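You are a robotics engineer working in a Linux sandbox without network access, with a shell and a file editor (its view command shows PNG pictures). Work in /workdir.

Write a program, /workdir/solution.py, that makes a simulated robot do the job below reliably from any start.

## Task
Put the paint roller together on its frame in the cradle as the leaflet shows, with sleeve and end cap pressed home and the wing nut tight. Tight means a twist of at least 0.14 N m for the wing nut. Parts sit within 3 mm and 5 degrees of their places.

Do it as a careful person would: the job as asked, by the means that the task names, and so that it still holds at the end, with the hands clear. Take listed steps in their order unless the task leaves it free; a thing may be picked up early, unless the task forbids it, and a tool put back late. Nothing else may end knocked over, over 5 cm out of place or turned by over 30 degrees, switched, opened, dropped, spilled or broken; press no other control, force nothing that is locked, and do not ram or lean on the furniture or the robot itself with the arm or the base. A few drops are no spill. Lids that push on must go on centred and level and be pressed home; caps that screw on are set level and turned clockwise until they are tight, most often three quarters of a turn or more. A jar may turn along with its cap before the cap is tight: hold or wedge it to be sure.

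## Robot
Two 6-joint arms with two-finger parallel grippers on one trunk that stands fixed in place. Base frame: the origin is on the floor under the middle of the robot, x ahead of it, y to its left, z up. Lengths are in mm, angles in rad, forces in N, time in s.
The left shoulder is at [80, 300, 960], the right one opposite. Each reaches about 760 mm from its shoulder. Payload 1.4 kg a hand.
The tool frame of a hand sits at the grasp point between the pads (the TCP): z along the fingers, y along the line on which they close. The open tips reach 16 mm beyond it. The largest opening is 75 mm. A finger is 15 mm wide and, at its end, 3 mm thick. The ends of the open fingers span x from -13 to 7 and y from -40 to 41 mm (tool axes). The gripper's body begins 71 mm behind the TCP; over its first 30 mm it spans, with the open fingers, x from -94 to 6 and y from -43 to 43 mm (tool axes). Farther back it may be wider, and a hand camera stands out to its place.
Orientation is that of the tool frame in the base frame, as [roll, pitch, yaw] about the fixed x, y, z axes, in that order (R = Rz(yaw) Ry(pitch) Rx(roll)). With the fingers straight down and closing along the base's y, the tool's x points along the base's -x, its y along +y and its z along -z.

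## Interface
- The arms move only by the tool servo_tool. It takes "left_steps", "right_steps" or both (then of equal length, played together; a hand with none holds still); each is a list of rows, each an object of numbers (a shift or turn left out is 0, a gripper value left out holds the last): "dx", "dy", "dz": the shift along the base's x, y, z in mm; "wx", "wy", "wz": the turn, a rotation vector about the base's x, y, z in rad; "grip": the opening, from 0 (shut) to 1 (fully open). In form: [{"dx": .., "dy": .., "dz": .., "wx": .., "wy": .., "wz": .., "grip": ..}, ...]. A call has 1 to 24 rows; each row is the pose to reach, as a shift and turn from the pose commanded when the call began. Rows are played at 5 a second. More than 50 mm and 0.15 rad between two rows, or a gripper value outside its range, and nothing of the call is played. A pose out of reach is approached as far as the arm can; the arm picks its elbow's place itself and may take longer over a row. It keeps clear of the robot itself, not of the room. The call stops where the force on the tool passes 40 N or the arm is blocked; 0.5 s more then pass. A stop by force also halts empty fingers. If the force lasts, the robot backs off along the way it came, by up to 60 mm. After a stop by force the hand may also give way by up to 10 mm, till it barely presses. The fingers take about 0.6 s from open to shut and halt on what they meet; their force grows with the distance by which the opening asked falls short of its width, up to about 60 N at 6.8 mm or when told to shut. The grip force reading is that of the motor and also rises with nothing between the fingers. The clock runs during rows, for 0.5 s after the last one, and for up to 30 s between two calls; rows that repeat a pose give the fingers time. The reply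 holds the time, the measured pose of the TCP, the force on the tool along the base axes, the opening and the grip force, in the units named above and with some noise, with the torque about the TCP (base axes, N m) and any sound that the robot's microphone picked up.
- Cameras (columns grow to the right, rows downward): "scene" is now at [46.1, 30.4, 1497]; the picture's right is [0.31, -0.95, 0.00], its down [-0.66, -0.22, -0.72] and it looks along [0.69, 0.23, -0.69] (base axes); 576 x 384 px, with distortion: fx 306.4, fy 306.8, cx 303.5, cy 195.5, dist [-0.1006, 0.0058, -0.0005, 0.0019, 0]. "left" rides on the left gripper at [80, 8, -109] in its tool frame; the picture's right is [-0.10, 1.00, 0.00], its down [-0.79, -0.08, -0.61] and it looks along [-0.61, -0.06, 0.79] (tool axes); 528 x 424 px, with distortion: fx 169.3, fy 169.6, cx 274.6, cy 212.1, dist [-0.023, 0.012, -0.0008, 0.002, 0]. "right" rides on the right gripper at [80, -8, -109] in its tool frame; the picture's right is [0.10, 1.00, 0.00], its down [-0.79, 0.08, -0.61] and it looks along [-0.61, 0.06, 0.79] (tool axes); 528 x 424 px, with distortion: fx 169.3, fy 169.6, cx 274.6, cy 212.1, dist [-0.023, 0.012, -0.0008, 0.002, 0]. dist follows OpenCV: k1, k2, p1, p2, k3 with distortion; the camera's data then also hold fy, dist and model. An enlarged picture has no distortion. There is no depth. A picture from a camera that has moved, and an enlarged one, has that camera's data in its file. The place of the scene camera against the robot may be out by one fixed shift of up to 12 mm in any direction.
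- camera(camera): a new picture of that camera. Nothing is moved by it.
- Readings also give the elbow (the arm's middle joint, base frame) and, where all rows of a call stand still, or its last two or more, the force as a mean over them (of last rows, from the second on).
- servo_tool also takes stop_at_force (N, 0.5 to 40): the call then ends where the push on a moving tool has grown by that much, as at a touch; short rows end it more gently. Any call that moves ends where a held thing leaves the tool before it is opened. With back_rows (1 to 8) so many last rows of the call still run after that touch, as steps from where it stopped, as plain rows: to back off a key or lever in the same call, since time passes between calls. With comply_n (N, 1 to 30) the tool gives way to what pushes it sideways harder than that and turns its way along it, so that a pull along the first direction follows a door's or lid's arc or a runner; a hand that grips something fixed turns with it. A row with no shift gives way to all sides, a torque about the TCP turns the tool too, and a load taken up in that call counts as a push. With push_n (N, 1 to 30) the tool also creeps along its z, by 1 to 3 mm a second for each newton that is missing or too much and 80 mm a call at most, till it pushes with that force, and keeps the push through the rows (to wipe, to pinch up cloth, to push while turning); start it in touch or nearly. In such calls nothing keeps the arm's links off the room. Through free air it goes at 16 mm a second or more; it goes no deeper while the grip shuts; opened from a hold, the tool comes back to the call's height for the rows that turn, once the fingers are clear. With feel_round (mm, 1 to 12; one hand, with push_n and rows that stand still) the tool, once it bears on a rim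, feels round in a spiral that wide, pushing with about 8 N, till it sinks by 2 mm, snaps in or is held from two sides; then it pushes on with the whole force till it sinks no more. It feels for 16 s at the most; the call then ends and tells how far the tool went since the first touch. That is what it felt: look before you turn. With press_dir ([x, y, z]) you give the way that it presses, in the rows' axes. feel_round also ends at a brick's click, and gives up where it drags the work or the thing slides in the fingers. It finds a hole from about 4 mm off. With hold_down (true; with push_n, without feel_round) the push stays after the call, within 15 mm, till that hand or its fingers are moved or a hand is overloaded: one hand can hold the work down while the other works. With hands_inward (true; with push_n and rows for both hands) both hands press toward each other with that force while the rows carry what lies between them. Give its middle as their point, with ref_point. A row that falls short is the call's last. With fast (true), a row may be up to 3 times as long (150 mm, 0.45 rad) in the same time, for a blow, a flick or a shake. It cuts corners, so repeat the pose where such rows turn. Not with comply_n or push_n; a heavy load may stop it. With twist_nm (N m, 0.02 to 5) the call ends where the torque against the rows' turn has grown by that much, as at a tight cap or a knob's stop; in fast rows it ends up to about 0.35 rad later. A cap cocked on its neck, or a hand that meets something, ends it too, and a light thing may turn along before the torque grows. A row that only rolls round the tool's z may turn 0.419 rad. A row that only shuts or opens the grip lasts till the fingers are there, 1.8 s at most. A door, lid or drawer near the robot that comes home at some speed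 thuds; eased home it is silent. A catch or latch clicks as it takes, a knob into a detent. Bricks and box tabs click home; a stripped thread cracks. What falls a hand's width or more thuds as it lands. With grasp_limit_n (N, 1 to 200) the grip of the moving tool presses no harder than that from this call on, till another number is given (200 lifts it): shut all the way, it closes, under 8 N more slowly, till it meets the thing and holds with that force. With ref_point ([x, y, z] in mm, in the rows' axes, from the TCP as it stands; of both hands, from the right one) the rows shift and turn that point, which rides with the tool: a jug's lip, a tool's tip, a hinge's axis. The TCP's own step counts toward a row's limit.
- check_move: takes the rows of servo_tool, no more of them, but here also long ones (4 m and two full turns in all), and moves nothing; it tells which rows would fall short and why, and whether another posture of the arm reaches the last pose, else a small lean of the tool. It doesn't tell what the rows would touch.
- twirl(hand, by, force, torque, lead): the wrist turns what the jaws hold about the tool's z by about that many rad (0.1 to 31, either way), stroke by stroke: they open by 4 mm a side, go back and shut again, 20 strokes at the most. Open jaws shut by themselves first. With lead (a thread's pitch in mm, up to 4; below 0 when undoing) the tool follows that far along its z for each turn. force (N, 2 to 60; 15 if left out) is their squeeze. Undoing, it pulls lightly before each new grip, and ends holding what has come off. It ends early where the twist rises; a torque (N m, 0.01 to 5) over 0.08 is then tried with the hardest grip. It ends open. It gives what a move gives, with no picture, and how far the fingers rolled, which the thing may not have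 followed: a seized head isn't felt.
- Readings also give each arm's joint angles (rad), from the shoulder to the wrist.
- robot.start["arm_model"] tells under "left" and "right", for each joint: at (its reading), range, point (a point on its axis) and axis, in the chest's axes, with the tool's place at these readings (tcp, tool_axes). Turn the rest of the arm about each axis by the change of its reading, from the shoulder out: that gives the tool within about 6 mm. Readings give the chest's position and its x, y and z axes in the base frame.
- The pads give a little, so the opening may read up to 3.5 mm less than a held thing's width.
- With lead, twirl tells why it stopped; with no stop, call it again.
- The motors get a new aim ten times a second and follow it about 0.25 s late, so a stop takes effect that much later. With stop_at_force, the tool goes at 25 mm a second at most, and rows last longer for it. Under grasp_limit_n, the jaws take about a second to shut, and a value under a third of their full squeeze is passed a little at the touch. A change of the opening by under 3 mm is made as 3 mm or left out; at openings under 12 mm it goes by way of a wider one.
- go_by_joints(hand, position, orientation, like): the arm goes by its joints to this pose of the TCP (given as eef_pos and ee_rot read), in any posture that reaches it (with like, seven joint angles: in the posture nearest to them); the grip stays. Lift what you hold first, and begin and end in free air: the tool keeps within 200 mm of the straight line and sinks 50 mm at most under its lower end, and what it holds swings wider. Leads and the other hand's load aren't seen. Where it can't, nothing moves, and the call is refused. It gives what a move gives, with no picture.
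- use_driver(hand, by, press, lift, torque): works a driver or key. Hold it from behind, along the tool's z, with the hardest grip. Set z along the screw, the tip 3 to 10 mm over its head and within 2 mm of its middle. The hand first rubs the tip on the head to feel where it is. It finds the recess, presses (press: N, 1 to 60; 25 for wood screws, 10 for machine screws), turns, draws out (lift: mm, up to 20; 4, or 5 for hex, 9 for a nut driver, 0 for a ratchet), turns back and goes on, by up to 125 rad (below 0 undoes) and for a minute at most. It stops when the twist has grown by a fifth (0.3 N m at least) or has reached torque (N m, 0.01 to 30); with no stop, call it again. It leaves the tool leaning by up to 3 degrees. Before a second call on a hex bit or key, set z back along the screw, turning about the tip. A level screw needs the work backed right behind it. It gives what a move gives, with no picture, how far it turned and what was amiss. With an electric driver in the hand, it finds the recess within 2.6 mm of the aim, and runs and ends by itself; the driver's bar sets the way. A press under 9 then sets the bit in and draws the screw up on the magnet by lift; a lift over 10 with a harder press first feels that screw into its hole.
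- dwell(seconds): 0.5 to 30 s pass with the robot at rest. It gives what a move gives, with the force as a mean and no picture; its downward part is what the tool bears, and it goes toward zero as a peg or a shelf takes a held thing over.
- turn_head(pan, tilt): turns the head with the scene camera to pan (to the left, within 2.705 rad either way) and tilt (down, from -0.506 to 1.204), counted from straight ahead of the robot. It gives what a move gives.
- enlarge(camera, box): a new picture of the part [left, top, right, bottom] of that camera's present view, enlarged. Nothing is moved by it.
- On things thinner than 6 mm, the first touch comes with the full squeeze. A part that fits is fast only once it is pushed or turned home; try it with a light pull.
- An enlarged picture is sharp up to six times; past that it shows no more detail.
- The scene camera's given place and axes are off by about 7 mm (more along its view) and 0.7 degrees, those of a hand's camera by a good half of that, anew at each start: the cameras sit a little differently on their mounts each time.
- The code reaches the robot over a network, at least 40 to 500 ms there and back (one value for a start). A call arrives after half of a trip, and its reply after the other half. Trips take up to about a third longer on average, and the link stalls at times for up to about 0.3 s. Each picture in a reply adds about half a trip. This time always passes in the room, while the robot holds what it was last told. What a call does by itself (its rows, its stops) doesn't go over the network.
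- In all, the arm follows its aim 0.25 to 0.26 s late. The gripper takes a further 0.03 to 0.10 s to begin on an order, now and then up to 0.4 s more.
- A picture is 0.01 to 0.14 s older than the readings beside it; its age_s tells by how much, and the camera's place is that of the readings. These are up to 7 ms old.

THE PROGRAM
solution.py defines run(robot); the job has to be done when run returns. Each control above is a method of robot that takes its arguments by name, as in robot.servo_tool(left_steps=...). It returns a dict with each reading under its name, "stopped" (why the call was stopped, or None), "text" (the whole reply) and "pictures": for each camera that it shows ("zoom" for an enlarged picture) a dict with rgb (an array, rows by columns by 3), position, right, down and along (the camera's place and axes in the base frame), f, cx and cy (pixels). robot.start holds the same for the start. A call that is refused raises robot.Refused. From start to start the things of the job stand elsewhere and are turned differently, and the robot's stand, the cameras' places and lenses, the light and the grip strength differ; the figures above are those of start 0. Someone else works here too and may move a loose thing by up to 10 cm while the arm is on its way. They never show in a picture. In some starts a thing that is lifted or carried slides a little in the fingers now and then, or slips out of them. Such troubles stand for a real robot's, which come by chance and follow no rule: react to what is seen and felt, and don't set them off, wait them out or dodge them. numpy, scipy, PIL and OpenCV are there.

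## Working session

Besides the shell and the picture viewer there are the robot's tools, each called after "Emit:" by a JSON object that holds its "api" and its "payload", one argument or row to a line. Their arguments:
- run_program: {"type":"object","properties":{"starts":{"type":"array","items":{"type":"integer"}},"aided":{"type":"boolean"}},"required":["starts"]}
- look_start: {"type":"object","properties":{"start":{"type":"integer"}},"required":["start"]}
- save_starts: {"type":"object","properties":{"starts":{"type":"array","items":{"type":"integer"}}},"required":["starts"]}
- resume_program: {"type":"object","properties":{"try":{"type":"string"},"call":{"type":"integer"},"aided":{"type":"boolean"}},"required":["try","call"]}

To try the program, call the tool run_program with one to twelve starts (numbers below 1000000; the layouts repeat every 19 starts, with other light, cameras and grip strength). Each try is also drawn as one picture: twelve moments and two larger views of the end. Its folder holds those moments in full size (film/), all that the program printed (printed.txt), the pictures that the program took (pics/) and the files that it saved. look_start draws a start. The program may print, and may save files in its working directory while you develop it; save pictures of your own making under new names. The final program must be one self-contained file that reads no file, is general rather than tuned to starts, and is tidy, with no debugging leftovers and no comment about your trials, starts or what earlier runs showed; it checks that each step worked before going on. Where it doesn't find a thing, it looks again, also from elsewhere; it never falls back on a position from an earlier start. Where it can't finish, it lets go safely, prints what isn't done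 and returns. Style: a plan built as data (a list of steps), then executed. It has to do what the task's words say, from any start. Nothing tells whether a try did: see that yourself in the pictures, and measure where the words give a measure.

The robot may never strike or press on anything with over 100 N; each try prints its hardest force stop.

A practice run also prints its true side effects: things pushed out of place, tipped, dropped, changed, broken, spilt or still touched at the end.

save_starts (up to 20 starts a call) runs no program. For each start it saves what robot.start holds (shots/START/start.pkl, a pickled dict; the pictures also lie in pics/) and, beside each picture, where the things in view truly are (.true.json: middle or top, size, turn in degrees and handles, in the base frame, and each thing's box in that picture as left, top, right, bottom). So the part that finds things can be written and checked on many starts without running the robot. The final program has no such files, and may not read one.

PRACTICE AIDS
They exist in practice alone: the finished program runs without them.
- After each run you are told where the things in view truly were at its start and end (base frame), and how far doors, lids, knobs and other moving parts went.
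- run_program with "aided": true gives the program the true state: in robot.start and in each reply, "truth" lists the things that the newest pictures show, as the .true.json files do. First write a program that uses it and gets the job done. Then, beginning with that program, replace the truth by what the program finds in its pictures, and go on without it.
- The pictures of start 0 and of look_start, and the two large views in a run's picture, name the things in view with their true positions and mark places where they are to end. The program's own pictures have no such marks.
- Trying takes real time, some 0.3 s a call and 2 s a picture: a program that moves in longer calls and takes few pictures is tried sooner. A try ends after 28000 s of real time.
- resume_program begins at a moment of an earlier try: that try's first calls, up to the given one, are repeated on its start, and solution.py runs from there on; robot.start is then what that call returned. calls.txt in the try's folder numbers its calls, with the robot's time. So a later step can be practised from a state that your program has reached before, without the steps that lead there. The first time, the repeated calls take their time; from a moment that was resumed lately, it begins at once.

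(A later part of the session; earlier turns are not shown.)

```bash
cd /workdir && cat src/p3* src/p4*
```

```text
# --------------------------------------------------------------------------------------- vision

class Picture:
    """A picture with its lens.  Camera axes: x to the right, y down, z along the view."""

    BLURS = (5, 2.5, 1.2)

    def __init__(self, camera, data):
        self.camera, self.rgb = camera, data["rgb"]
        self.size = np.array(self.rgb.shape[1::-1])
        self.reported = pose(data["position"], rot(rotvec(np.c_[data["right"], data["down"], data["along"]])))
        self.f = np.array([data["f"], data.get("fy", data["f"])])
        self.c = np.array([data["cx"], data["cy"]])
        self.dist = np.array(data.get("dist", np.zeros(5)), float)
        self.smooth = cv2.GaussianBlur(self.rgb.astype(np.float32), (0, 0), 0.8)
        self.faint = 1.5 + 1.5 * np.median(np.linalg.norm(np.diff(self.smooth[::4], axis=1), axis=2))

    def project(self, points):
        depth = np.maximum(points[..., 2], 0.3 * np.linalg.norm(points, axis=-1))
        x, y = points[..., 0] / depth, points[..., 1] / depth
        k1, k2, p1, p2, _ = self.dist
        r2 = np.minimum(x * x + y * y, 4.5)
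        gain = 1 + k1 * r2 + k2 * r2 * r2
        u = x * gain + 2 * p1 * x * y + p2 * (r2 + 2 * x * x)
        v = y * gain + 2 * p2 * x * y + p1 * (r2 + 2 * y * y)
        return np.stack([u, v], -1) * self.f + self.c

    def contains(self, pixels, margin=0):
        return np.all((pixels >= margin) & (pixels <= self.size - 1 - margin), axis=-1)

    def colours(self, pixels):
        pixels = pixels.astype(np.float32)
        return cv2.remap(self.smooth, pixels[..., 0], pixels[..., 1], cv2.INTER_LINEAR,
                         borderMode=cv2.BORDER_REPLICATE)

    def strength(self, contrast):
        """How surely a change of colour per pixel is an edge, from 0 to 1."""
        return contrast ** 2 / (contrast ** 2 + self.faint ** 2)

    def edge_maps(self):
        """For each blur and each of eight directions of the normal, how near an edge each pixel is."""
        down, right = np.gradient(self.smooth, axis=(0, 1))
        maps = {blur: [] for blur in self.BLURS}
        for a in np.arange(8) * np.pi / 8:
            c, s = float(np.cos(a)), float(np.sin(a))
            across, along = [np.linalg.norm(right * u + down * v, axis=2) for u, v in ((c, s), (-s, c))]
            sides = [cv2.warpAffine(across, np.c_[np.eye(2), [k * c, k * s]], tuple(self.size)) for k in (-1, 1)]
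            edges = self.strength(np.maximum(across - 2 * along, 0)) * (across >= np.maximum(*sides))
            clutter = cv2.blur(edges, (41, 41))
            for blur in self.BLURS:
                near = 2.5 * blur * cv2.GaussianBlur(edges, (0, 0), blur)
                maps[blur].append(np.minimum(near, 1) - 0.6 * np.minimum(2.5 * blur * clutter, 1))
        return {blur: np.array(layers) for blur, layers in maps.items()}


class Outline:
    """The outline that a solid at pose T (camera axes) shows in a picture, past other solids."""

    def __init__(self, picture, solid, T, others, most=250):
        self.picture, self.T = picture, T
        points, along, out = solid.outline(inv(T)[:3, 3])
        pixels = picture.project(apply(T, points))
        keep = np.flatnonzero(picture.contains(pixels, 4) & (apply(T, points)[:, 2] > 20))
        keep = keep[np.unique((pixels[keep] // 3) @ [1, 4096], return_index=True)[1]]
        keep = np.random.default_rng(0).permutation(keep)[:2 * most]
        keep = keep[~solid.hides(inv(T)[:3, 3], points[keep] + 0.1 * out[keep])]
        for other, place, margin in others:
            back = inv(place)
            keep = keep[~other.hides(back[:3, 3], apply(back @ T, points[keep]), margin)]
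        keep = keep[:most]
        self.points, self.pixels = points[keep], pixels[keep]
        self.normals = unit(self.flow(along[keep]))[:, ::-1] * [1, -1]
        self.normals[(self.normals * self.flow(out[keep])).sum(1) < 0] *= -1

    def __len__(self):
        return len(self.points)

    def flow(self, shift):
        """How the pixels move as the points move by a multiple of shift."""
        return (self.picture.project(apply(self.T, self.points + 1e-4 * shift)) - self.pixels) * 1e4

    def flows(self):
        """How the pixels move for each of the six nudges of the solid."""
        return np.stack([self.flow(a) for a in np.eye(3)] + [self.flow(np.cross(a, self.points)) for a in np.eye(3)], 2)

    def profiles(self, steps):
        """The colours across the outline, at these steps along the normals."""
        lines = self.pixels[:, None] + steps[:, None] * self.normals[:, None]
        tangent = (self.normals[:, ::-1] * [1, -1])[:, None]
        return sum(self.picture.colours(lines + k * tangent) for k in (-1.2, 0, 1.2)) / 3

    def edges(self, reach):
        """For each point, the distance to the likeliest edge within reach and that edge's strength."""
        steps = np.arange(-np.ceil(reach) - 2, np.ceil(reach) + 2.1, 0.5)
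        colours = self.profiles(steps)
        contrast = np.linalg.norm(colours[:, 2:] - colours[:, :-2], axis=2)
        a, b, c = contrast[:, :-2], contrast[:, 1:-1], contrast[:, 2:]
        steps = steps[2:-2]
        merit = np.where((b >= a) & (b > c), b / (b + 15), 0) * np.exp(-(steps / reach) ** 2)
        best = (np.arange(len(self)), merit.argmax(1))
        a, b, c = a[best], b[best], c[best]
        fine = np.clip(0.5 * (a - c) / np.minimum(a - 2 * b + c, -1e-6), -0.5, 0.5)
        return steps[best[1]] + 0.5 * fine, self.picture.strength(b) * (merit[best] > 0)

    def search(self, cov, wanted=3):
        """Nudges of this covariance that lay the outline on edges: the best few, each with a score."""
        rng, spread = np.random.default_rng(0), root(cov)
        flows = self.flows() @ spread
        motion = np.einsum("nij,nik->jk", flows, flows) / len(self)
        cells = np.sqrt(np.linalg.det(np.eye(6) + motion / self.picture.BLURS[0] ** 2))
        draws = 1.2 * rng.standard_normal((int(np.clip(150 * cells, 600, 30000)), 6))
        layer = np.round(np.arctan2(self.normals[:, 1], self.normals[:, 0]) / (np.pi / 8)).astype(int) % 8
        for blur in self.picture.BLURS + self.picture.BLURS[-1:]:
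            pixels = (draws @ flows.reshape(-1, 6).T).reshape(len(draws), -1, 2) + self.pixels
            u, v = np.clip(pixels + 0.5, 0, self.picture.size - 1).astype(int).T
            scores = self.picture.edge_maps[blur][layer[:, None], v, u].mean(0) - 0.004 * (draws ** 2).sum(1)
            order = np.argsort(-scores)[:min(300, len(draws) // 15)]
            best, scores = draws[order], scores[order]
            jitter = root(np.linalg.inv(np.eye(6) + motion / (0.5 * blur) ** 2))
            draws = np.vstack([best, np.repeat(best, 14, 0) + rng.standard_normal((14 * len(best), 6)) @ jitter.T])
        found = []
        while len(best) and len(found) < wanted:
            found.append((scores[0], spread @ best[0]))
            apart = np.einsum("ij,jk,ik->i", best - best[0], motion, best - best[0]) > 3 ** 2
            best, scores = best[apart], scores[apart]
        return found


class Fit:
    """A solid's pose refined on a picture's edges, from a first nudge off the expected pose T.

    Its support is the share of the outline that lies on edges.  What the picture tells about a
    nudge of the outline is the matrix `information` with the vector `pull`.
    """

    def __init__(self, picture, solid, T, cov, others, first):
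        self.nudge, self.support, self.merit = first, 0.0, -np.inf
        for reach in (5, 4, 3, 2.5, 2, 2):
            self.outline = outline = Outline(picture, solid, T @ nudge(self.nudge), others)
            if len(outline) < 15:
                return
            middle = outline.points.mean(0)
            blur = np.hypot(0.3, 0.06 * picture.f[0] / norm(apply(outline.T, middle)))
            gaps, strength = outline.edges(reach)
            weights = strength / (1 + (gaps / (blur * reach / 1.5)) ** 2) ** 2 / blur ** 2 * min(1, 50 / len(outline))
            # Two more unknowns take up errors of the solid's size and of where an edge seems to lie.
            size = (outline.flow(outline.points - middle) * outline.normals).sum(1)
            J = np.c_[np.einsum("ni,nij->nj", outline.normals, outline.flows()), 0.002 * size, np.full(len(gaps), 0.3)]
            H, g = J.T @ (J * weights[:, None]) + np.diag([0] * 6 + [1, 1]), J.T @ (weights * gaps)
            share = H[:6, 6:] @ np.linalg.inv(H[6:, 6:])
            self.information = H[:6, :6] - share @ H[6:, :6]
            self.pull = g[:6] - share @ g[6:]
            gain = cov @ np.linalg.inv(np.eye(6) + self.information @ cov)
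            self.nudge = gain @ (self.pull + self.information @ self.nudge)
        self.support = float(np.mean(strength * np.exp(-(gaps / (3 * blur)) ** 2)))
        self.surprise = self.nudge @ np.linalg.solve(cov + 1e-10 * np.eye(6), self.nudge)
        self.merit = self.support - 0.004 * self.surprise

    def colour(self):
        """The colour just inside the outline: yellow, or else dark or light against the rest of the picture."""
        inside = np.median(self.outline.profiles(np.array([-3.0])), axis=(0, 1))
        if inside[0] > 1.8 * inside[2]:
            return "yellow"
        return "dark" if inside.sum() < 0.68 * np.median(self.outline.picture.smooth.sum(2)) else "light"


# ----------------------------------------------------------------------------------------- arms

class Trouble(Exception):
    """A step didn't go as it should."""


class Stopped(Trouble):
    """An arm met resistance and didn't follow its aim."""


def hinge(axis, angles, shift=(0, 0, 0)):
    """The poses of a shift followed by turns about the x, y or z axis (0, 1 or 2)."""
    T = np.tile(pose(shift), np.shape(angles) + (1, 1))
    i, j = (axis + 1) % 3, (axis + 2) % 3
    T[..., i, i] = T[..., j, j] = np.cos(angles)
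    T[..., j, i], T[..., i, j] = np.sin(angles), -np.sin(angles)
    return T


class Arm:
    """An arm's kinematics and its moves, which allow for the friction of the soft joints.

    The joint angles q are the shoulder's yaw, three pitches from upright, and the wrist's yaw and roll.
    """

    USED = [0, 1, 3, 4, 5, 6]
    AXES = [2, 1, 1, 1, 0, 2]
    FRICTION = np.array([6, 14.5, 14.5, 16, 13, 10.5]) * 1e-3    # the lead of the aim at which a joint slips
    DROOP = np.array([0, 2.5, 2.5, 2, 0, 0]) * 1e-3              # less of it going down, and more going up
    STIFFNESS = np.array([80, 80, 80, 10, 10, 10]) * 1e3         # N mm per rad of lead
    SHUNNED = np.array([0, 0, 0.15, 0, 0, 0])                    # a nearly straight elbow can't be jogged well
    KICK, GAIN = 1.5, np.array([1.5, 0.9, 1.3, 1.8, 1.8, 1.8])   # a jog's multiples of the friction and of its step
    OPENING = 75.0

    def __init__(self, robot, hand, both):
        self.robot, self.hand, self.both = robot, hand, both
        model = robot.start["arm_model"][hand]
        chest = pose(robot.start["chest position"], np.array(robot.start["chest axes"]).T)
        points = apply(chest, model["point"])[self.USED]
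        axes = unit(np.array(model["axis"])[self.USED] @ chest[:3, :3].T)
        tool = chest @ pose(model["tcp"], rot(rotvec(np.array(model["tool_axes"]).T)))
        wrist = points[5] + axes[5] * ((points[4] - points[5]) @ axes[5])
        self.base = np.r_[points[0, :2], points[1, 2]]
        self.lengths = np.linalg.norm(np.diff([self.base, *points[1:4], wrist], axis=0), axis=1)
        self.tail = -apply(inv(tool), wrist)
        q = self.solve(tool)
        self.sign = np.sign([link[:3, i] @ axis for link, i, axis in zip(self.links(q), self.AXES, axes)])
        self.zero = q - self.sign * np.array(model["at"])[self.USED]
        self.low, self.high = np.sort(self.zero + self.sign * np.array(model["range"])[self.USED].T, axis=0)
        self.low[2] = max(self.low[2], 0.2)
        self.kicks = np.full((2, 6), self.KICK)
        self.q, self.travel, self.heard = q, np.zeros(6), ""
        self.read(robot.start)
        self.lose_aim()

    def links(self, q):
        """The poses of the six links and of the tool."""
        shifts = [self.base, X * self.lengths[0], *np.outer(self.lengths[1:], Z), 0 * Z]
        frames = [np.eye(4)]
        for i, (axis, shift) in enumerate(zip(self.AXES, shifts)):
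            frames.append(frames[-1] @ hinge(axis, q[..., i], shift))
        return frames[1:] + [frames[-1] @ pose(self.tail)]

    def tool(self, q):
        return self.links(q)[-1]

    def solve(self, T):
        """The joint angles for tool poses; NaN where they are beyond the arm's length."""
        offside, upper, fore, short = self.lengths
        wrist = T[..., :3, 3] - T[..., :3, :3] @ self.tail - self.base
        yaw = np.arctan2(wrist[..., 1], wrist[..., 0])
        M = hinge(2, -yaw) @ T
        pitch = np.arctan2(M[..., 0, 2], M[..., 2, 2]) % (2 * np.pi)
        out = np.hypot(wrist[..., 0], wrist[..., 1]) - offside - short * np.sin(pitch)
        up = wrist[..., 2] - short * np.cos(pitch)
        bend = (out ** 2 + up ** 2 - upper ** 2 - fore ** 2) / (2 * upper * fore)
        elbow = np.arccos(np.where(np.abs(bend) < 1, bend, np.nan))
        shoulder = np.arctan2(out, up) - np.arctan2(fore * np.sin(elbow), upper + fore * np.cos(elbow))
        return np.stack([yaw, shoulder, elbow, pitch - shoulder - elbow,
                         -np.arcsin(np.clip(M[..., 1, 2], -1, 1)), np.arctan2(M[..., 1, 0], M[..., 1, 1])], -1)

    def leeway(self, q):
        """How far the joints are from their nearest limit; negative out of reach."""
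        return np.nan_to_num(np.minimum(q - self.low - self.SHUNNED, self.high - q).min(-1), nan=-1)

    def allows(self, q):
        """Whether the joints can take these angles, or very nearly."""
        return np.all((q > self.low - 0.03) & (q < self.high + 0.03), axis=-1)

    def jacobian(self, q, point):
        """The shift of a point of the tool and the tool's turn for each joint, in base axes."""
        *links, tool = self.links(q)
        axes = np.array([link[:3, i] for link, i in zip(links, self.AXES)])
        levers = apply(tool, point) - np.array([link[:3, 3] for link in links])
        return np.vstack([np.cross(axes, levers).T, axes.T])

    def miss(self, q, goal, point):
        """The shift of a point of the tool, and the tool's turn, that lead from joint angles q to a pose."""
        T = self.tool(q)
        return np.r_[apply(goal, point) - apply(T, point), rotvec(goal[:3, :3] @ T[:3, :3].T)]

    def arrive(self, tool, q, spread):
        """Takes note of the joint angles that best agree with a pose of the tool and with angles of some spread."""
        noise = np.array([0.1] * 3 + [0.0004] * 3)
        J = self.jacobian(q, 0 * Z) / noise[:, None]
        q = q + np.linalg.solve(J.T @ J + np.eye(6) / spread ** 2, J.T @ (self.miss(q, tool, 0 * Z) / noise))
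        self.q, self.travel = q, self.travel + np.maximum(np.abs(q - self.q) - 0.0005, 0)

    def read(self, reply):
        axes = Rotation.from_euler("xyz", reply[self.hand + "_ee_rot"]).as_matrix()
        self.readings = np.array(reply[self.hand + "_joint angles"])
        self.arrive(pose(reply[self.hand + "_eef_pos"], axes), self.zero + self.sign * self.readings[self.USED], 0.0005)
        self.width, self.squeeze = reply[self.hand + "_width"], reply[self.hand + "_finger_force"]
        self.twist = reply[self.hand + "_ft_torque"][2]
        self.heard += str(reply.get("heard") or "")

    def lose_aim(self):
        """Takes note that the pose last commanded isn't known exactly.  A stop of either arm does that to both."""
        self.aim, self.astray = self.q, True

    def synchronise(self):
        """Commands the present pose outright, so that the aim is known."""
        T = self.tool(self.q)
        with contextlib.suppress(self.robot.Refused):
            reply = self.robot.go_by_joints(hand=self.hand, position=T[:3, 3].tolist(), like=self.readings.tolist(),
                                            orientation=Rotation.from_matrix(T[:3, :3]).as_euler("xyz").tolist())
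            self.aim, self.astray = self.q, False
            self.read(reply)

    def apart(self, a, b):
        """How far apart the tool's poses at two sets of joint angles are, in units of the longest row."""
        A, B = self.tool(a), self.tool(b)
        turned = np.arccos(np.clip(((A[..., :3, :3] * B[..., :3, :3]).sum((-1, -2)) - 1) / 2, -1, 1))
        return np.maximum(np.linalg.norm(A[..., :3, 3] - B[..., :3, 3], axis=-1) / 50, turned / 0.15)

    def friction(self, q):
        """The joints' friction in a posture.  The shoulder's grows with its load."""
        return self.FRICTION * (1 + np.eye(6)[1] * np.sin(q[1]))

    def play(self, aims, width=None, **options):
        """Sends aims for the joints as rows, with the fingers' opening."""
        if self.astray:
            self.synchronise()
        aims = np.vstack([self.aim, np.clip(aims, self.low + 0.02, self.high - 0.02)])
        strides = self.apart(aims[:-1], aims[1:]) / (3 if options.get("fast") else 1)
        aims = np.vstack([np.linspace(a, b, 2 + int(1.1 * n))[1:] for a, b, n in zip(aims, aims[1:], strides)])
        grip = {} if width is None else {"grip": float(np.clip(width / self.OPENING, 0, 1))}
        for first in range(0, len(aims), 24):
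            start, rows = self.tool(self.aim), []
            for self.aim in aims[first:first + 24]:
                T = self.tool(self.aim)
                step = np.r_[T[:3, 3] - start[:3, 3], rotvec(T[:3, :3] @ start[:3, :3].T)]
                rows.append(dict(zip(("dx", "dy", "dz", "wx", "wy", "wz"), step.tolist()), **grip))
            reply = self.robot.servo_tool(**{self.hand + "_steps": rows}, **options)
            self.read(reply)
            amiss = [line for line in reply["text"].splitlines() if "out of reach" in line or "leant on" in line]
            if reply["stopped"] or amiss:
                for arm in self.both.values():
                    arm.read(reply)
                    arm.lose_aim()
                raise Stopped(reply["stopped"] or amiss[0])

    def follow(self, path, pace=0.7, width=None, rest=1):
        """Moves along a path of joint angles, the aims leading by the friction.  Pace 1 is the fastest."""
        if not self.allows(np.array(path)).all():
            raise Trouble(f"a place is out of the {self.hand} arm's reach")
        path = np.vstack([self.q, path])
        path = np.vstack([path[:1]] + [np.linspace(a, b, 5)[1:] for a, b in zip(path, path[1:])])
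        along = np.r_[0, np.cumsum(self.apart(path[:-1], path[1:]) + 1e-9)]
        rows = int(np.ceil(1.25 * along[-1] / pace)) + 1
        speeds = np.minimum(np.minimum(np.arange(rows) + 1, rows - np.arange(rows) - 0.5), 2.5)
        marks = np.r_[0, np.cumsum(speeds)] / speeds.sum() * along[-1]
        aims = np.stack([np.interp(marks, along, joint) for joint in path.T], 1)
        steps, lead = np.diff(aims, axis=0), np.zeros(6)
        for aim, step in zip(aims[1:], steps):
            lead = np.clip(lead + 3 * step / self.friction(aim), -0.9, 0.9)
            aim += lead * self.friction(aim) - np.abs(lead) * self.DROOP
        self.kicks += (self.KICK - self.kicks) * min(along[-1] / 6, 1) / 2
        self.play(np.vstack([aims[1:], aims[[-1] * rest]]), width)

    def fingers(self, width, rows=2, **options):
        self.play([self.q] * rows, width, **options)

    def grip(self, squeeze):
        """Shuts the fingers till they hold with a force, or move no more."""
        for _ in range(5):
            before = self.width
            self.fingers(0, rows=6, grasp_limit_n=squeeze)
            if self.squeeze > 0.7 * squeeze or before - self.width < 1:
                break

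    def push(self, force, point):
        """A short, firm push with a point of the tool, each joint led by its share of the force."""
        start = self.q
        lead = force @ self.jacobian(start, point)[:3] / self.STIFFNESS
        lead += np.clip(10 * lead / self.friction(start), -0.7, 0.7) * self.friction(start)
        with contextlib.suppress(Stopped):
            self.play(start + np.outer([0.5, 1, 1, 1, 0.5, 0], lead), fast=True)

    def jog(self, step):
        """Moves the stuck joints by a few mrad with a short kick, and learns how hard a kick each needs."""
        start, friction, way = self.q, self.friction(self.q), np.sign(step)
        used = (step > 0).astype(int), range(6)
        kick = way * self.kicks[used] * friction - np.abs(way) * self.DROOP + self.GAIN * step
        self.play(start + [kick, step / 2, step / 2])
        moved = self.q - start
        short, stuck = way * (step - moved) / friction, (step != 0) & (np.abs(moved) < 0.0004)
        self.kicks[used] = np.clip(self.kicks[used] + np.clip(0.7 * short, -0.15, 0.2) + 0.1 * stuck, 0.8, 2.6)
        if np.where(way, -way * moved, np.abs(moved)).max() > 0.01:
            self.lose_aim()

    def settle(self, goal, point, tolerance, tries):
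        """Jogs a point of the tool and its turn toward a pose, within six tolerances.  Tells whether it had to."""
        coarseness = np.array([2, 1.5, 1.5, 1.25, 0.5, 0.75]) * 1e-3
        for tried in range(tries):
            miss, J = self.miss(self.q, goal, point) / tolerance, self.jacobian(self.q, point) / tolerance[:, None]
            weights, options = np.linalg.norm(J, axis=0), []
            for used in map(np.array, itertools.product((0, 1), repeat=6)):
                step = np.linalg.solve((J * used).T @ (J * used) + np.diag(0.25 * weights) ** 2, (J * used).T @ miss)
                step /= max(1, norm((J @ step * tolerance)[:3]) / 6, np.abs(step).max() / 0.04)
                scatter = weights * used * (coarseness + 0.25 * np.abs(step))
                options.append((norm(miss) ** 2 - norm(np.r_[miss - J @ step, scatter]) ** 2, tuple(step)))
            gain, step = max(options)
            if gain < (0.5 if tried else 1):
                return tried > 0
            self.jog(np.array(step))
        return True
```

```bash
cd /workdir && cat src/p5* src/p6*
```

```text
# ---------------------------------------------------------------------------------------- world

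class World:
    """What is known of the things, cameras and arms: poses in a tree, with one covariance of all errors.

    An arm stands a little off its place.  Its joints have lasting offsets, sag under their load,
    and have a play that changes whenever they move.  `tops` holds, for a part whose ends look alike
    but aren't, which way its top end points.  For the present step, `tried` holds the grasps used,
    and `blanks` the places at which a part was missed from close by.
    """

    NAMES = [hand + what for hand in HANDS for what in (" base", " offset", " sag", " play", "", " camera")]
    NAMES += ["scene camera", *SOLIDS, "stack"]
    OFFSET = np.array([25, 25, 30, 50, 35, 40]) * 1e-3
    SAG = np.array([0, 5, 7, 15, 15, 0]) * 1e-3
    PLAY = np.array([3.5, 1, 1, 1.5, 2, 2.5]) * 1e-3
    WANDER = 0.002

    def __init__(self, robot):
        self.robot, self.arms = robot, {}
        self.arms.update({hand: Arm(robot, hand, self.arms) for hand in HANDS})
        self.blocks = {name: slice(6 * i, 6 * i + 6) for i, name in enumerate(self.NAMES)}
        self.cov = np.zeros((6 * len(self.NAMES),) * 2)
        self.values, self.parents, self.mounts, self.grasps, self.tops, self.table = {}, {}, {}, {}, {}, None
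        self.tried, self.blanks, self.doubts = [], [], []
        self.likeness = {name: part.likeness for name, part in PARTS.items()}
        self.lenses = {camera: Picture(camera, data) for camera, data in robot.start["pictures"].items()}
        for hand, arm in self.arms.items():
            self.mounts[hand] = inv(arm.tool(arm.q)) @ self.lenses[hand].reported
            self.put(hand + " base", None, np.eye(4), [15] * 3 + [0.015] * 3, arm.base)
            self.put(hand, hand + " base", np.eye(4), [1.5] * 3 + [0.005] * 3)
            self.put(hand + " camera", hand, self.mounts[hand], [4] * 3 + [0.007] * 3)
            for what, spread in ((" offset", self.OFFSET), (" sag", self.SAG), (" play", self.PLAY)):
                self.values[hand + what] = np.zeros(6)
                self.loosen(hand + what, spread)
            # For all that, the fingertips are read to within some millimetres.
            J = self.between(None, hand)[1][:3]
            self.cov -= self.cov @ J.T @ np.linalg.solve(J @ self.cov @ J.T + 10 ** 2 * np.eye(3), J @ self.cov)

    def loosen(self, name, spread, axes=np.eye(4)):
        """Adds uncertainty, with the six spreads given along axes in the thing's own frame."""
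        noise = adjoint(axes) * spread
        self.cov[self.blocks[name], self.blocks[name]] += noise @ noise.T

    def forget(self, name):
        for child in self.children(name):
            self.forget(child)
        self.cov[self.blocks[name]] = self.cov[:, self.blocks[name]] = 0
        self.values.pop(name, None)
        self.parents.pop(name, None)

    def put(self, name, parent, T, spread, about=(0, 0, 0)):
        """Sets a thing at pose T in its parent's frame, with spreads along the parent's axes about a point."""
        self.forget(name)
        self.values[name], self.parents[name] = T, parent
        self.loosen(name, spread, pose(about, T[:3, :3].T))

    @contextlib.contextmanager
    def supposing(self):
        """Undoes whatever is put meanwhile."""
        before = self.cov.copy(), dict(self.values), dict(self.parents)
        try:
            yield
        finally:
            self.cov, self.values, self.parents = before

    def children(self, parent):
        return [name for name in PARTS if name in self.parents and self.parents[name] == parent]

    def error(self, hand, q):
        """The true joint angles less those read, and the levers on which the joints sag."""
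        levers = self.arms[hand].jacobian(q, -100 * Z)[2] / 150
        return self.values[hand + " offset"] + self.values[hand + " play"] + self.values[hand + " sag"] * levers, levers

    def chain(self, name):
        """A thing's pose in the base frame, and its twist there for each of the errors."""
        if name is None:
            return np.eye(4), np.zeros((6, len(self.cov)))
        T, J = self.chain(self.parents[name])
        if name in HANDS:
            arm = self.arms[name]
            error, levers = self.error(name, arm.q)
            tool = arm.tool(arm.q + error)
            screws = adjoint(T) @ arm.jacobian(arm.q + error, inv(tool)[:3, 3])
            J[:, self.blocks[name + " offset"]] = J[:, self.blocks[name + " play"]] = screws
            J[:, self.blocks[name + " sag"]] = screws * levers
            T = T @ tool
        T = T @ self.values[name]
        J[:, self.blocks[name]] = adjoint(T)
        return T, J

    def joints(self, hand, T):
        """The joint readings at which the tool is truly at poses T (near one another, for the sag)."""
        q = self.arms[hand].solve(inv(self.values[hand + " base"]) @ T @ inv(self.values[hand]))
        rows = np.vstack([self.arms[hand].q, q.reshape(-1, 6)])
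        return q - self.error(hand, rows[np.isfinite(rows).all(1)][-1])[0]

    def heard(self, sound):
        """Whether a sound was picked up since the last hush."""
        return any(sound in arm.heard for arm in self.arms.values())

    def hush(self):
        for arm in self.arms.values():
            arm.heard = ""

    def place(self, name):
        return self.chain(name)[0]

    def between(self, viewer, name):
        """A thing's pose in another's frame, and its nudge for each of the errors."""
        (A, JA), (B, JB) = self.chain(viewer), self.chain(name)
        return inv(A) @ B, adjoint(inv(B)) @ (JB - JA)

    def age(self):
        """Lets the joints' errors change with how far the joints have moved."""
        for hand, arm in self.arms.items():
            keep, block = np.exp(-arm.travel / 0.005), self.blocks[hand + " play"]
            self.values[hand + " play"] *= keep
            self.cov[block] *= keep[:, None]
            self.cov[:, block] *= keep
            self.loosen(hand + " play", self.PLAY * np.sqrt(1 - keep ** 2))
            self.loosen(hand + " offset", self.WANDER * np.sqrt(np.full(6, arm.travel.max())))
            arm.travel = np.zeros(6)

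    def learn(self, viewer, name, seen, information, pull):
        """The filter's update, iterated, for a thing seen at a pose in the viewer's frame."""
        before, change = dict(self.values), np.zeros(len(self.cov))
        for _ in range(3):
            T, J = self.between(viewer, name)
            gain = self.cov @ J.T @ np.linalg.inv(np.eye(6) + information @ J @ self.cov @ J.T)
            change = gain @ (pull + information @ (J @ change - offset(seen, T)))
            for key, value in before.items():
                step = change[self.blocks[key]]
                self.values[key] = value @ nudge(step) if value.ndim == 2 else value + step
        self.cov -= gain @ information @ J @ self.cov
        self.cov = (self.cov + self.cov.T) / 2

    def turn_head(self, pan, tilt):
        self.robot.turn_head(pan=pan, tilt=tilt)
        picture = self.shoot("scene")
        self.put("scene camera", None, picture.reported, [10] * 3 + [0.012] * 3)
        return picture

    def shoot(self, camera, points=None, margin=12):
        """A new picture: the camera's whole view, or enlarged round some points."""
        if points is None:
            data = self.robot.camera(camera=camera)["pictures"][camera]
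        else:
            lens = self.lenses[camera]
            pixels = lens.project(apply(inv(self.place(camera + " camera")), points))
            low, high = pixels.min(0) - margin, pixels.max(0) + margin
            half = np.clip(np.max((high - low) / lens.size), 1 / 6, 0.8) * lens.size / 2
            middle = np.clip((low + high) / 2, half, lens.size - half)
            corners = np.r_[middle - half, middle + half].round().astype(int).tolist()
            data = self.robot.enlarge(camera=camera, box=corners)["pictures"]["zoom"]
        picture = Picture(camera, data)
        if camera in HANDS:
            arm = self.arms[camera]
            arm.arrive(picture.reported @ inv(self.mounts[camera]), arm.q, 0.001)
        self.age()
        return picture

    def seated(self):
        """The round parts that are at their places on the axle."""
        return [name for name in self.children("axle")
                if abs(self.values[name][2, 3] - PARTS[name].seat) < 2 and not PARTS[name].winged]

    def solid(self, name):
        if name == "stack":
            return assembly(*self.seated())
        return gripper(round(self.arms[name].width, 1)) if name in HANDS else SOLIDS[name]

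    def limbs(self, hand, q):
        """The solids of an arm with their true poses at joint readings q, the fingers last."""
        arm = self.arms[hand]
        links = [self.values[hand + " base"] @ link for link in arm.links(q + self.error(hand, arm.q)[0])]
        links[-1] = links[-1] @ self.values[hand]
        return [(solid, links[i]) for i, solid in LIMBS.items()] + [(self.solid(hand), links[-1])]

    def screens(self, camera, name=None):
        """The solids that may hide a thing from a camera, each with its pose there and a margin."""
        own = ["axle", *self.seated()] if name == "stack" else [name]
        found = [(solid, self.place(thing), 0.7) for thing, solid in SOLIDS.items()
                 if thing in self.values and thing not in own]
        for hand, arm in self.arms.items():
            *limbs, (fingers, T) = self.limbs(hand, arm.q)
            found += [(BLIND, T, 0)] + [(*limb, 0) for limb in limbs if hand != camera]
            found += [(fingers, T, 0.5 if hand == camera else 2)] * (hand != name)
        back = inv(self.place(camera + " camera"))
        return [(solid, back @ T, margin) for solid, T, margin in found]

    def match(self, picture, name, guesses):
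        """The best fit of a thing in a picture, from among guesses of its place as put() takes them."""
        others, trials = self.screens(picture.camera, name), []
        for guess in guesses:
            if guess:
                self.put(name, *guess)
            T, J = self.between(picture.camera + " camera", name)
            cov, outline = J @ self.cov @ J.T, Outline(picture, self.solid(name), T, others, most=100)
            if len(outline) >= 15:
                trials += [(score, first, guess, T, cov) for score, first in outline.search(cov)]
        best = None
        for _, first, guess, T, cov in sorted(trials, key=lambda trial: -trial[0])[:3 + len(guesses) // 8]:
            fit = Fit(picture, self.solid(name), T, cov, others, first)
            fit.name, fit.guess = name, guess
            best = fit if best is None or fit.merit > best.merit else best
        return best

    def accept(self, fit):
        if fit.guess:
            self.put(fit.name, *fit.guess)
        self.learn(fit.outline.picture.camera + " camera", fit.name, fit.outline.T, fit.information, fit.pull)

    def see(self, picture, name, guesses=(None,), least=0.45):
        """Fits a thing in a picture and learns from it.  Tells whether it is there; None if it can't be in view."""
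        with self.supposing():
            fit = self.match(picture, name, guesses)
        if fit is None or fit.merit == -np.inf:
            return None
        if fit.merit >= least:
            self.accept(fit)
        return bool(fit.merit >= least)

    def look(self, camera, name, **options):
        """Takes an enlarged picture of a thing and fits it there."""
        return self.see(self.shoot(camera, apply(self.place(name), self.solid(name).corners)), name, **options)


# --------------------------------------------------------------------------------------- survey

def blobs(mask, weights=1):
    """The pixels of each patch of a mask, the stoutest first."""
    labels = cv2.connectedComponents(mask.astype(np.uint8))[1]
    depth = weights * cv2.distanceTransform(mask.astype(np.uint8), cv2.DIST_L2, 3)
    bulk = np.bincount(labels.ravel(), depth.ravel() ** 3) / np.bincount(labels.ravel()) ** 0.5
    return [np.argwhere(labels == i)[:, ::-1] for i in 1 + np.argsort(-bulk[1:])[:10]]


def opened(mask, size=5):
    """A mask without its thin streaks and with its cracks filled."""
    disc = cv2.getStructuringElement(cv2.MORPH_ELLIPSE, (size, size))
    return cv2.morphologyEx(cv2.morphologyEx(mask.astype(np.uint8), cv2.MORPH_OPEN, disc), cv2.MORPH_CLOSE, disc)


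def cast(world, picture, pixels, height):
    """Where the rays through some pixels meet a level plane."""
    K = np.array([[picture.f[0], 0, picture.c[0]], [0, picture.f[1], picture.c[1]], Z])
    flat = cv2.undistortPoints(np.array(pixels, float).reshape(-1, 1, 2), K, picture.dist)[:, 0]
    T = world.place(picture.camera + " camera")
    rays = np.c_[flat, np.ones(len(flat))] @ T[:3, :3].T
    return T[:3, 3] + rays * (height - T[2, 3]) / np.minimum(rays[:, 2:], -0.05)


def shadow(picture, T, pieces, margin=0):
    """The mask of the pixels that convex pieces at pose T (camera axes) cover."""
    mask = np.zeros(picture.size[::-1], np.uint8)
    for piece in pieces:
        points = apply(T, piece)
        if points[:, 2].max() > 0:
            hull = cv2.convexHull(picture.project(points).round().astype(np.int32))
            cv2.fillConvexPoly(mask, hull, 1)
    return cv2.dilate(mask, np.ones((2 * margin + 1,) * 2, np.uint8)) > 0


def find_cradle(world, picture):
    """Fits the cradle, which the frame's red handle gives away, and the axle."""
    red, green, blue = picture.smooth.transpose(2, 0, 1)
    middle = HANDLE.mean(0)
    for blob in blobs(red > 1.9 * np.maximum(green, blue) + 10)[:4]:
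        points = cast(world, picture, blob, TABLE + middle[2])
        centre = points.mean(0)
        along = np.linalg.eigh(np.cov(points[:, :2].T) + np.eye(2))[1][:, 1]
        places = [pose(centre, rot(Z * np.arctan2(-way * along[0], way * along[1]))) @ pose(-middle) for way in (1, -1)]
        guesses = [(None, T, [12, 12, 0, 0, 0, 0.08], middle) for T in places]
        zoom = world.shoot("scene", np.vstack([apply(T, SOLIDS["cradle"].corners) for T in places]))
        if world.see(zoom, "cradle", guesses):
            world.put("axle", "cradle", np.eye(4), [0.5, 0.5, 0.2, 0.008, 0.008, 0], Z * COLLAR)
            zoom = world.shoot("scene", apply(world.place("axle"), np.vstack([SOLIDS["cradle"].corners, Z * AXLE_TOP])))
            return world.see(zoom, "cradle") and world.see(zoom, "axle")
    return False


def tint(colours):
    logs = np.log(colours + 8)
    return logs - logs.mean(-1, keepdims=True)


def find_table(world, picture):
    """The table's extent, from the patch that is as blue as the top round the cradle."""
    ring = apply(world.place("cradle"), lathe((130, 0), (170, 0)) - Y * 80)
    pixels = picture.project(apply(inv(world.place("scene camera")), ring))
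    top = np.percentile(tint(picture.colours(pixels[None])) @ (Z - X), 75)
    points = cast(world, picture, blobs(opened(tint(picture.smooth) @ (Z - X) > top - 0.12))[0], TABLE)
    world.table = np.percentile(points[:, :2], [0.1, 99.9], axis=0)


def find_leaflet(world, picture):
    """Fits the leaflet's board, which stands somewhere behind the cradle."""
    xs = np.arange(world.place("cradle")[0, 3] + 60, world.table[1, 0] - 100, 50)
    ys = np.arange(world.table[0, 1] + 210, world.table[1, 1] - 190, 50)
    guesses = [(None, pose((x, y, TABLE)), [22, 22, 0, 0, 0.01, 0.12]) for x in xs for y in ys]
    return world.see(picture, "leaflet", guesses)


def oddities(world, picture, dismissed):
    """The patches of a picture that are on the table and aren't its top or anything known."""
    back = inv(world.place(picture.camera + " camera"))
    top = box(*(world.table + [[8], [-8]]).T, [TABLE])
    free = shadow(picture, back, [np.linspace(top[:2], top[2:], 9).reshape(-1, 3)])
    for solid, T, _ in world.screens(picture.camera):
        free &= ~shadow(picture, T, solid.pieces, 2 if solid in SOLIDS.values() else 10)
    if not free.any():
        return []
    plain = np.where(free[..., None], picture.rgb, np.median(picture.rgb[free], axis=0)).astype(np.uint8)
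    ground = cv2.medianBlur(plain, 61).astype(np.float32)
    lighter = np.log((picture.smooth.sum(2) + 24) / (ground.sum(2) + 24))
    tinted = np.linalg.norm(tint(picture.smooth) - tint(ground), axis=2)
    odd = tinted + 0.4 * np.maximum(lighter, -lighter - 0.3) > 0.13
    chipped = (tinted > 0.24) & (tinted < 0.6) & (lighter > 0)      # where the top's paint is off
    for points in dismissed:
        free &= ~shadow(picture, back, [points], 2)
    return blobs(opened(odd & free), 1 - 0.7 * chipped)


def resting(name, where, spread):
    """Guesses of how a part rests on the table, with its middle on the ray that where(height) follows."""
    part, guesses = PARTS[name], []
    for T, period in part.rests():
        middle = apply(T, Z * part.height / 2)
        spot = where(TABLE + middle[2]) - middle
        slant = 0.003 if abs(T[2, 2]) > 0.99 or abs(T[2, 2]) < 0.01 else 0.04
        spreads = [spread, spread, 0.3, slant, slant, 0.15 * (period > 0)]
        for yaw in np.arange(0, period, np.pi / 8) if period else [0]:
            guesses.append((None, pose(spot, rot(Z * yaw)) @ T, spreads, Z * part.height / 2))
    return guesses


def refuted(world, name, point):
    """Whether the hands' cameras have more than once looked for a part at a point in vain."""
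    return sum(name == sought and norm((point - place)[:2]) < 50 for sought, place in world.blanks) > 1


def identify(world, picture, blob, names):
    """Takes a close look at a patch, and keeps the one of these parts that fits it best."""
    def where(height):
        return cast(world, picture, blob.mean(0), height)[0]

    points = cast(world, picture, blob, TABLE)
    size = norm(np.ptp(points, axis=0))
    around = where(TABLE + 15) + box((-45, 45), (-45, 45), [0])
    zoom = world.shoot(picture.camera, np.vstack([around, points + 0.4 * (points - points.mean(0))]))
    fits = []
    for name in names:
        if size < 3.5 * norm(np.ptp(SOLIDS[name].corners, axis=0)):
            fit = world.match(zoom, name, resting(name, where, 4 + 0.06 * size))
            world.forget(name)
            least = world.likeness[name] + 0.15 * refuted(world, name, where(TABLE + 15))
            if fit is not None and fit.merit > least and fit.colour() in PARTS[name].colours:
                fits.append(fit)
    fits = [fit for fit in fits if zoom.contains(zoom.project(apply(fit.outline.T, SOLIDS[fit.name].corners))).all()]
    if fits:
        world.accept(max(fits, key=lambda fit: fit.merit))
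    return bool(fits)


def find_parts(world, picture, names, patience=10):
    """Searches a picture of the table for those of these parts whose place isn't known."""
    dismissed = []
    while len(dismissed) < patience and (missing := [name for name in names if name not in world.values]):
        patches = oddities(world, picture, dismissed)
        if not patches:
            break
        if not identify(world, picture, patches[0], missing):
            dismissed.append(cast(world, picture, patches[0], TABLE))
```

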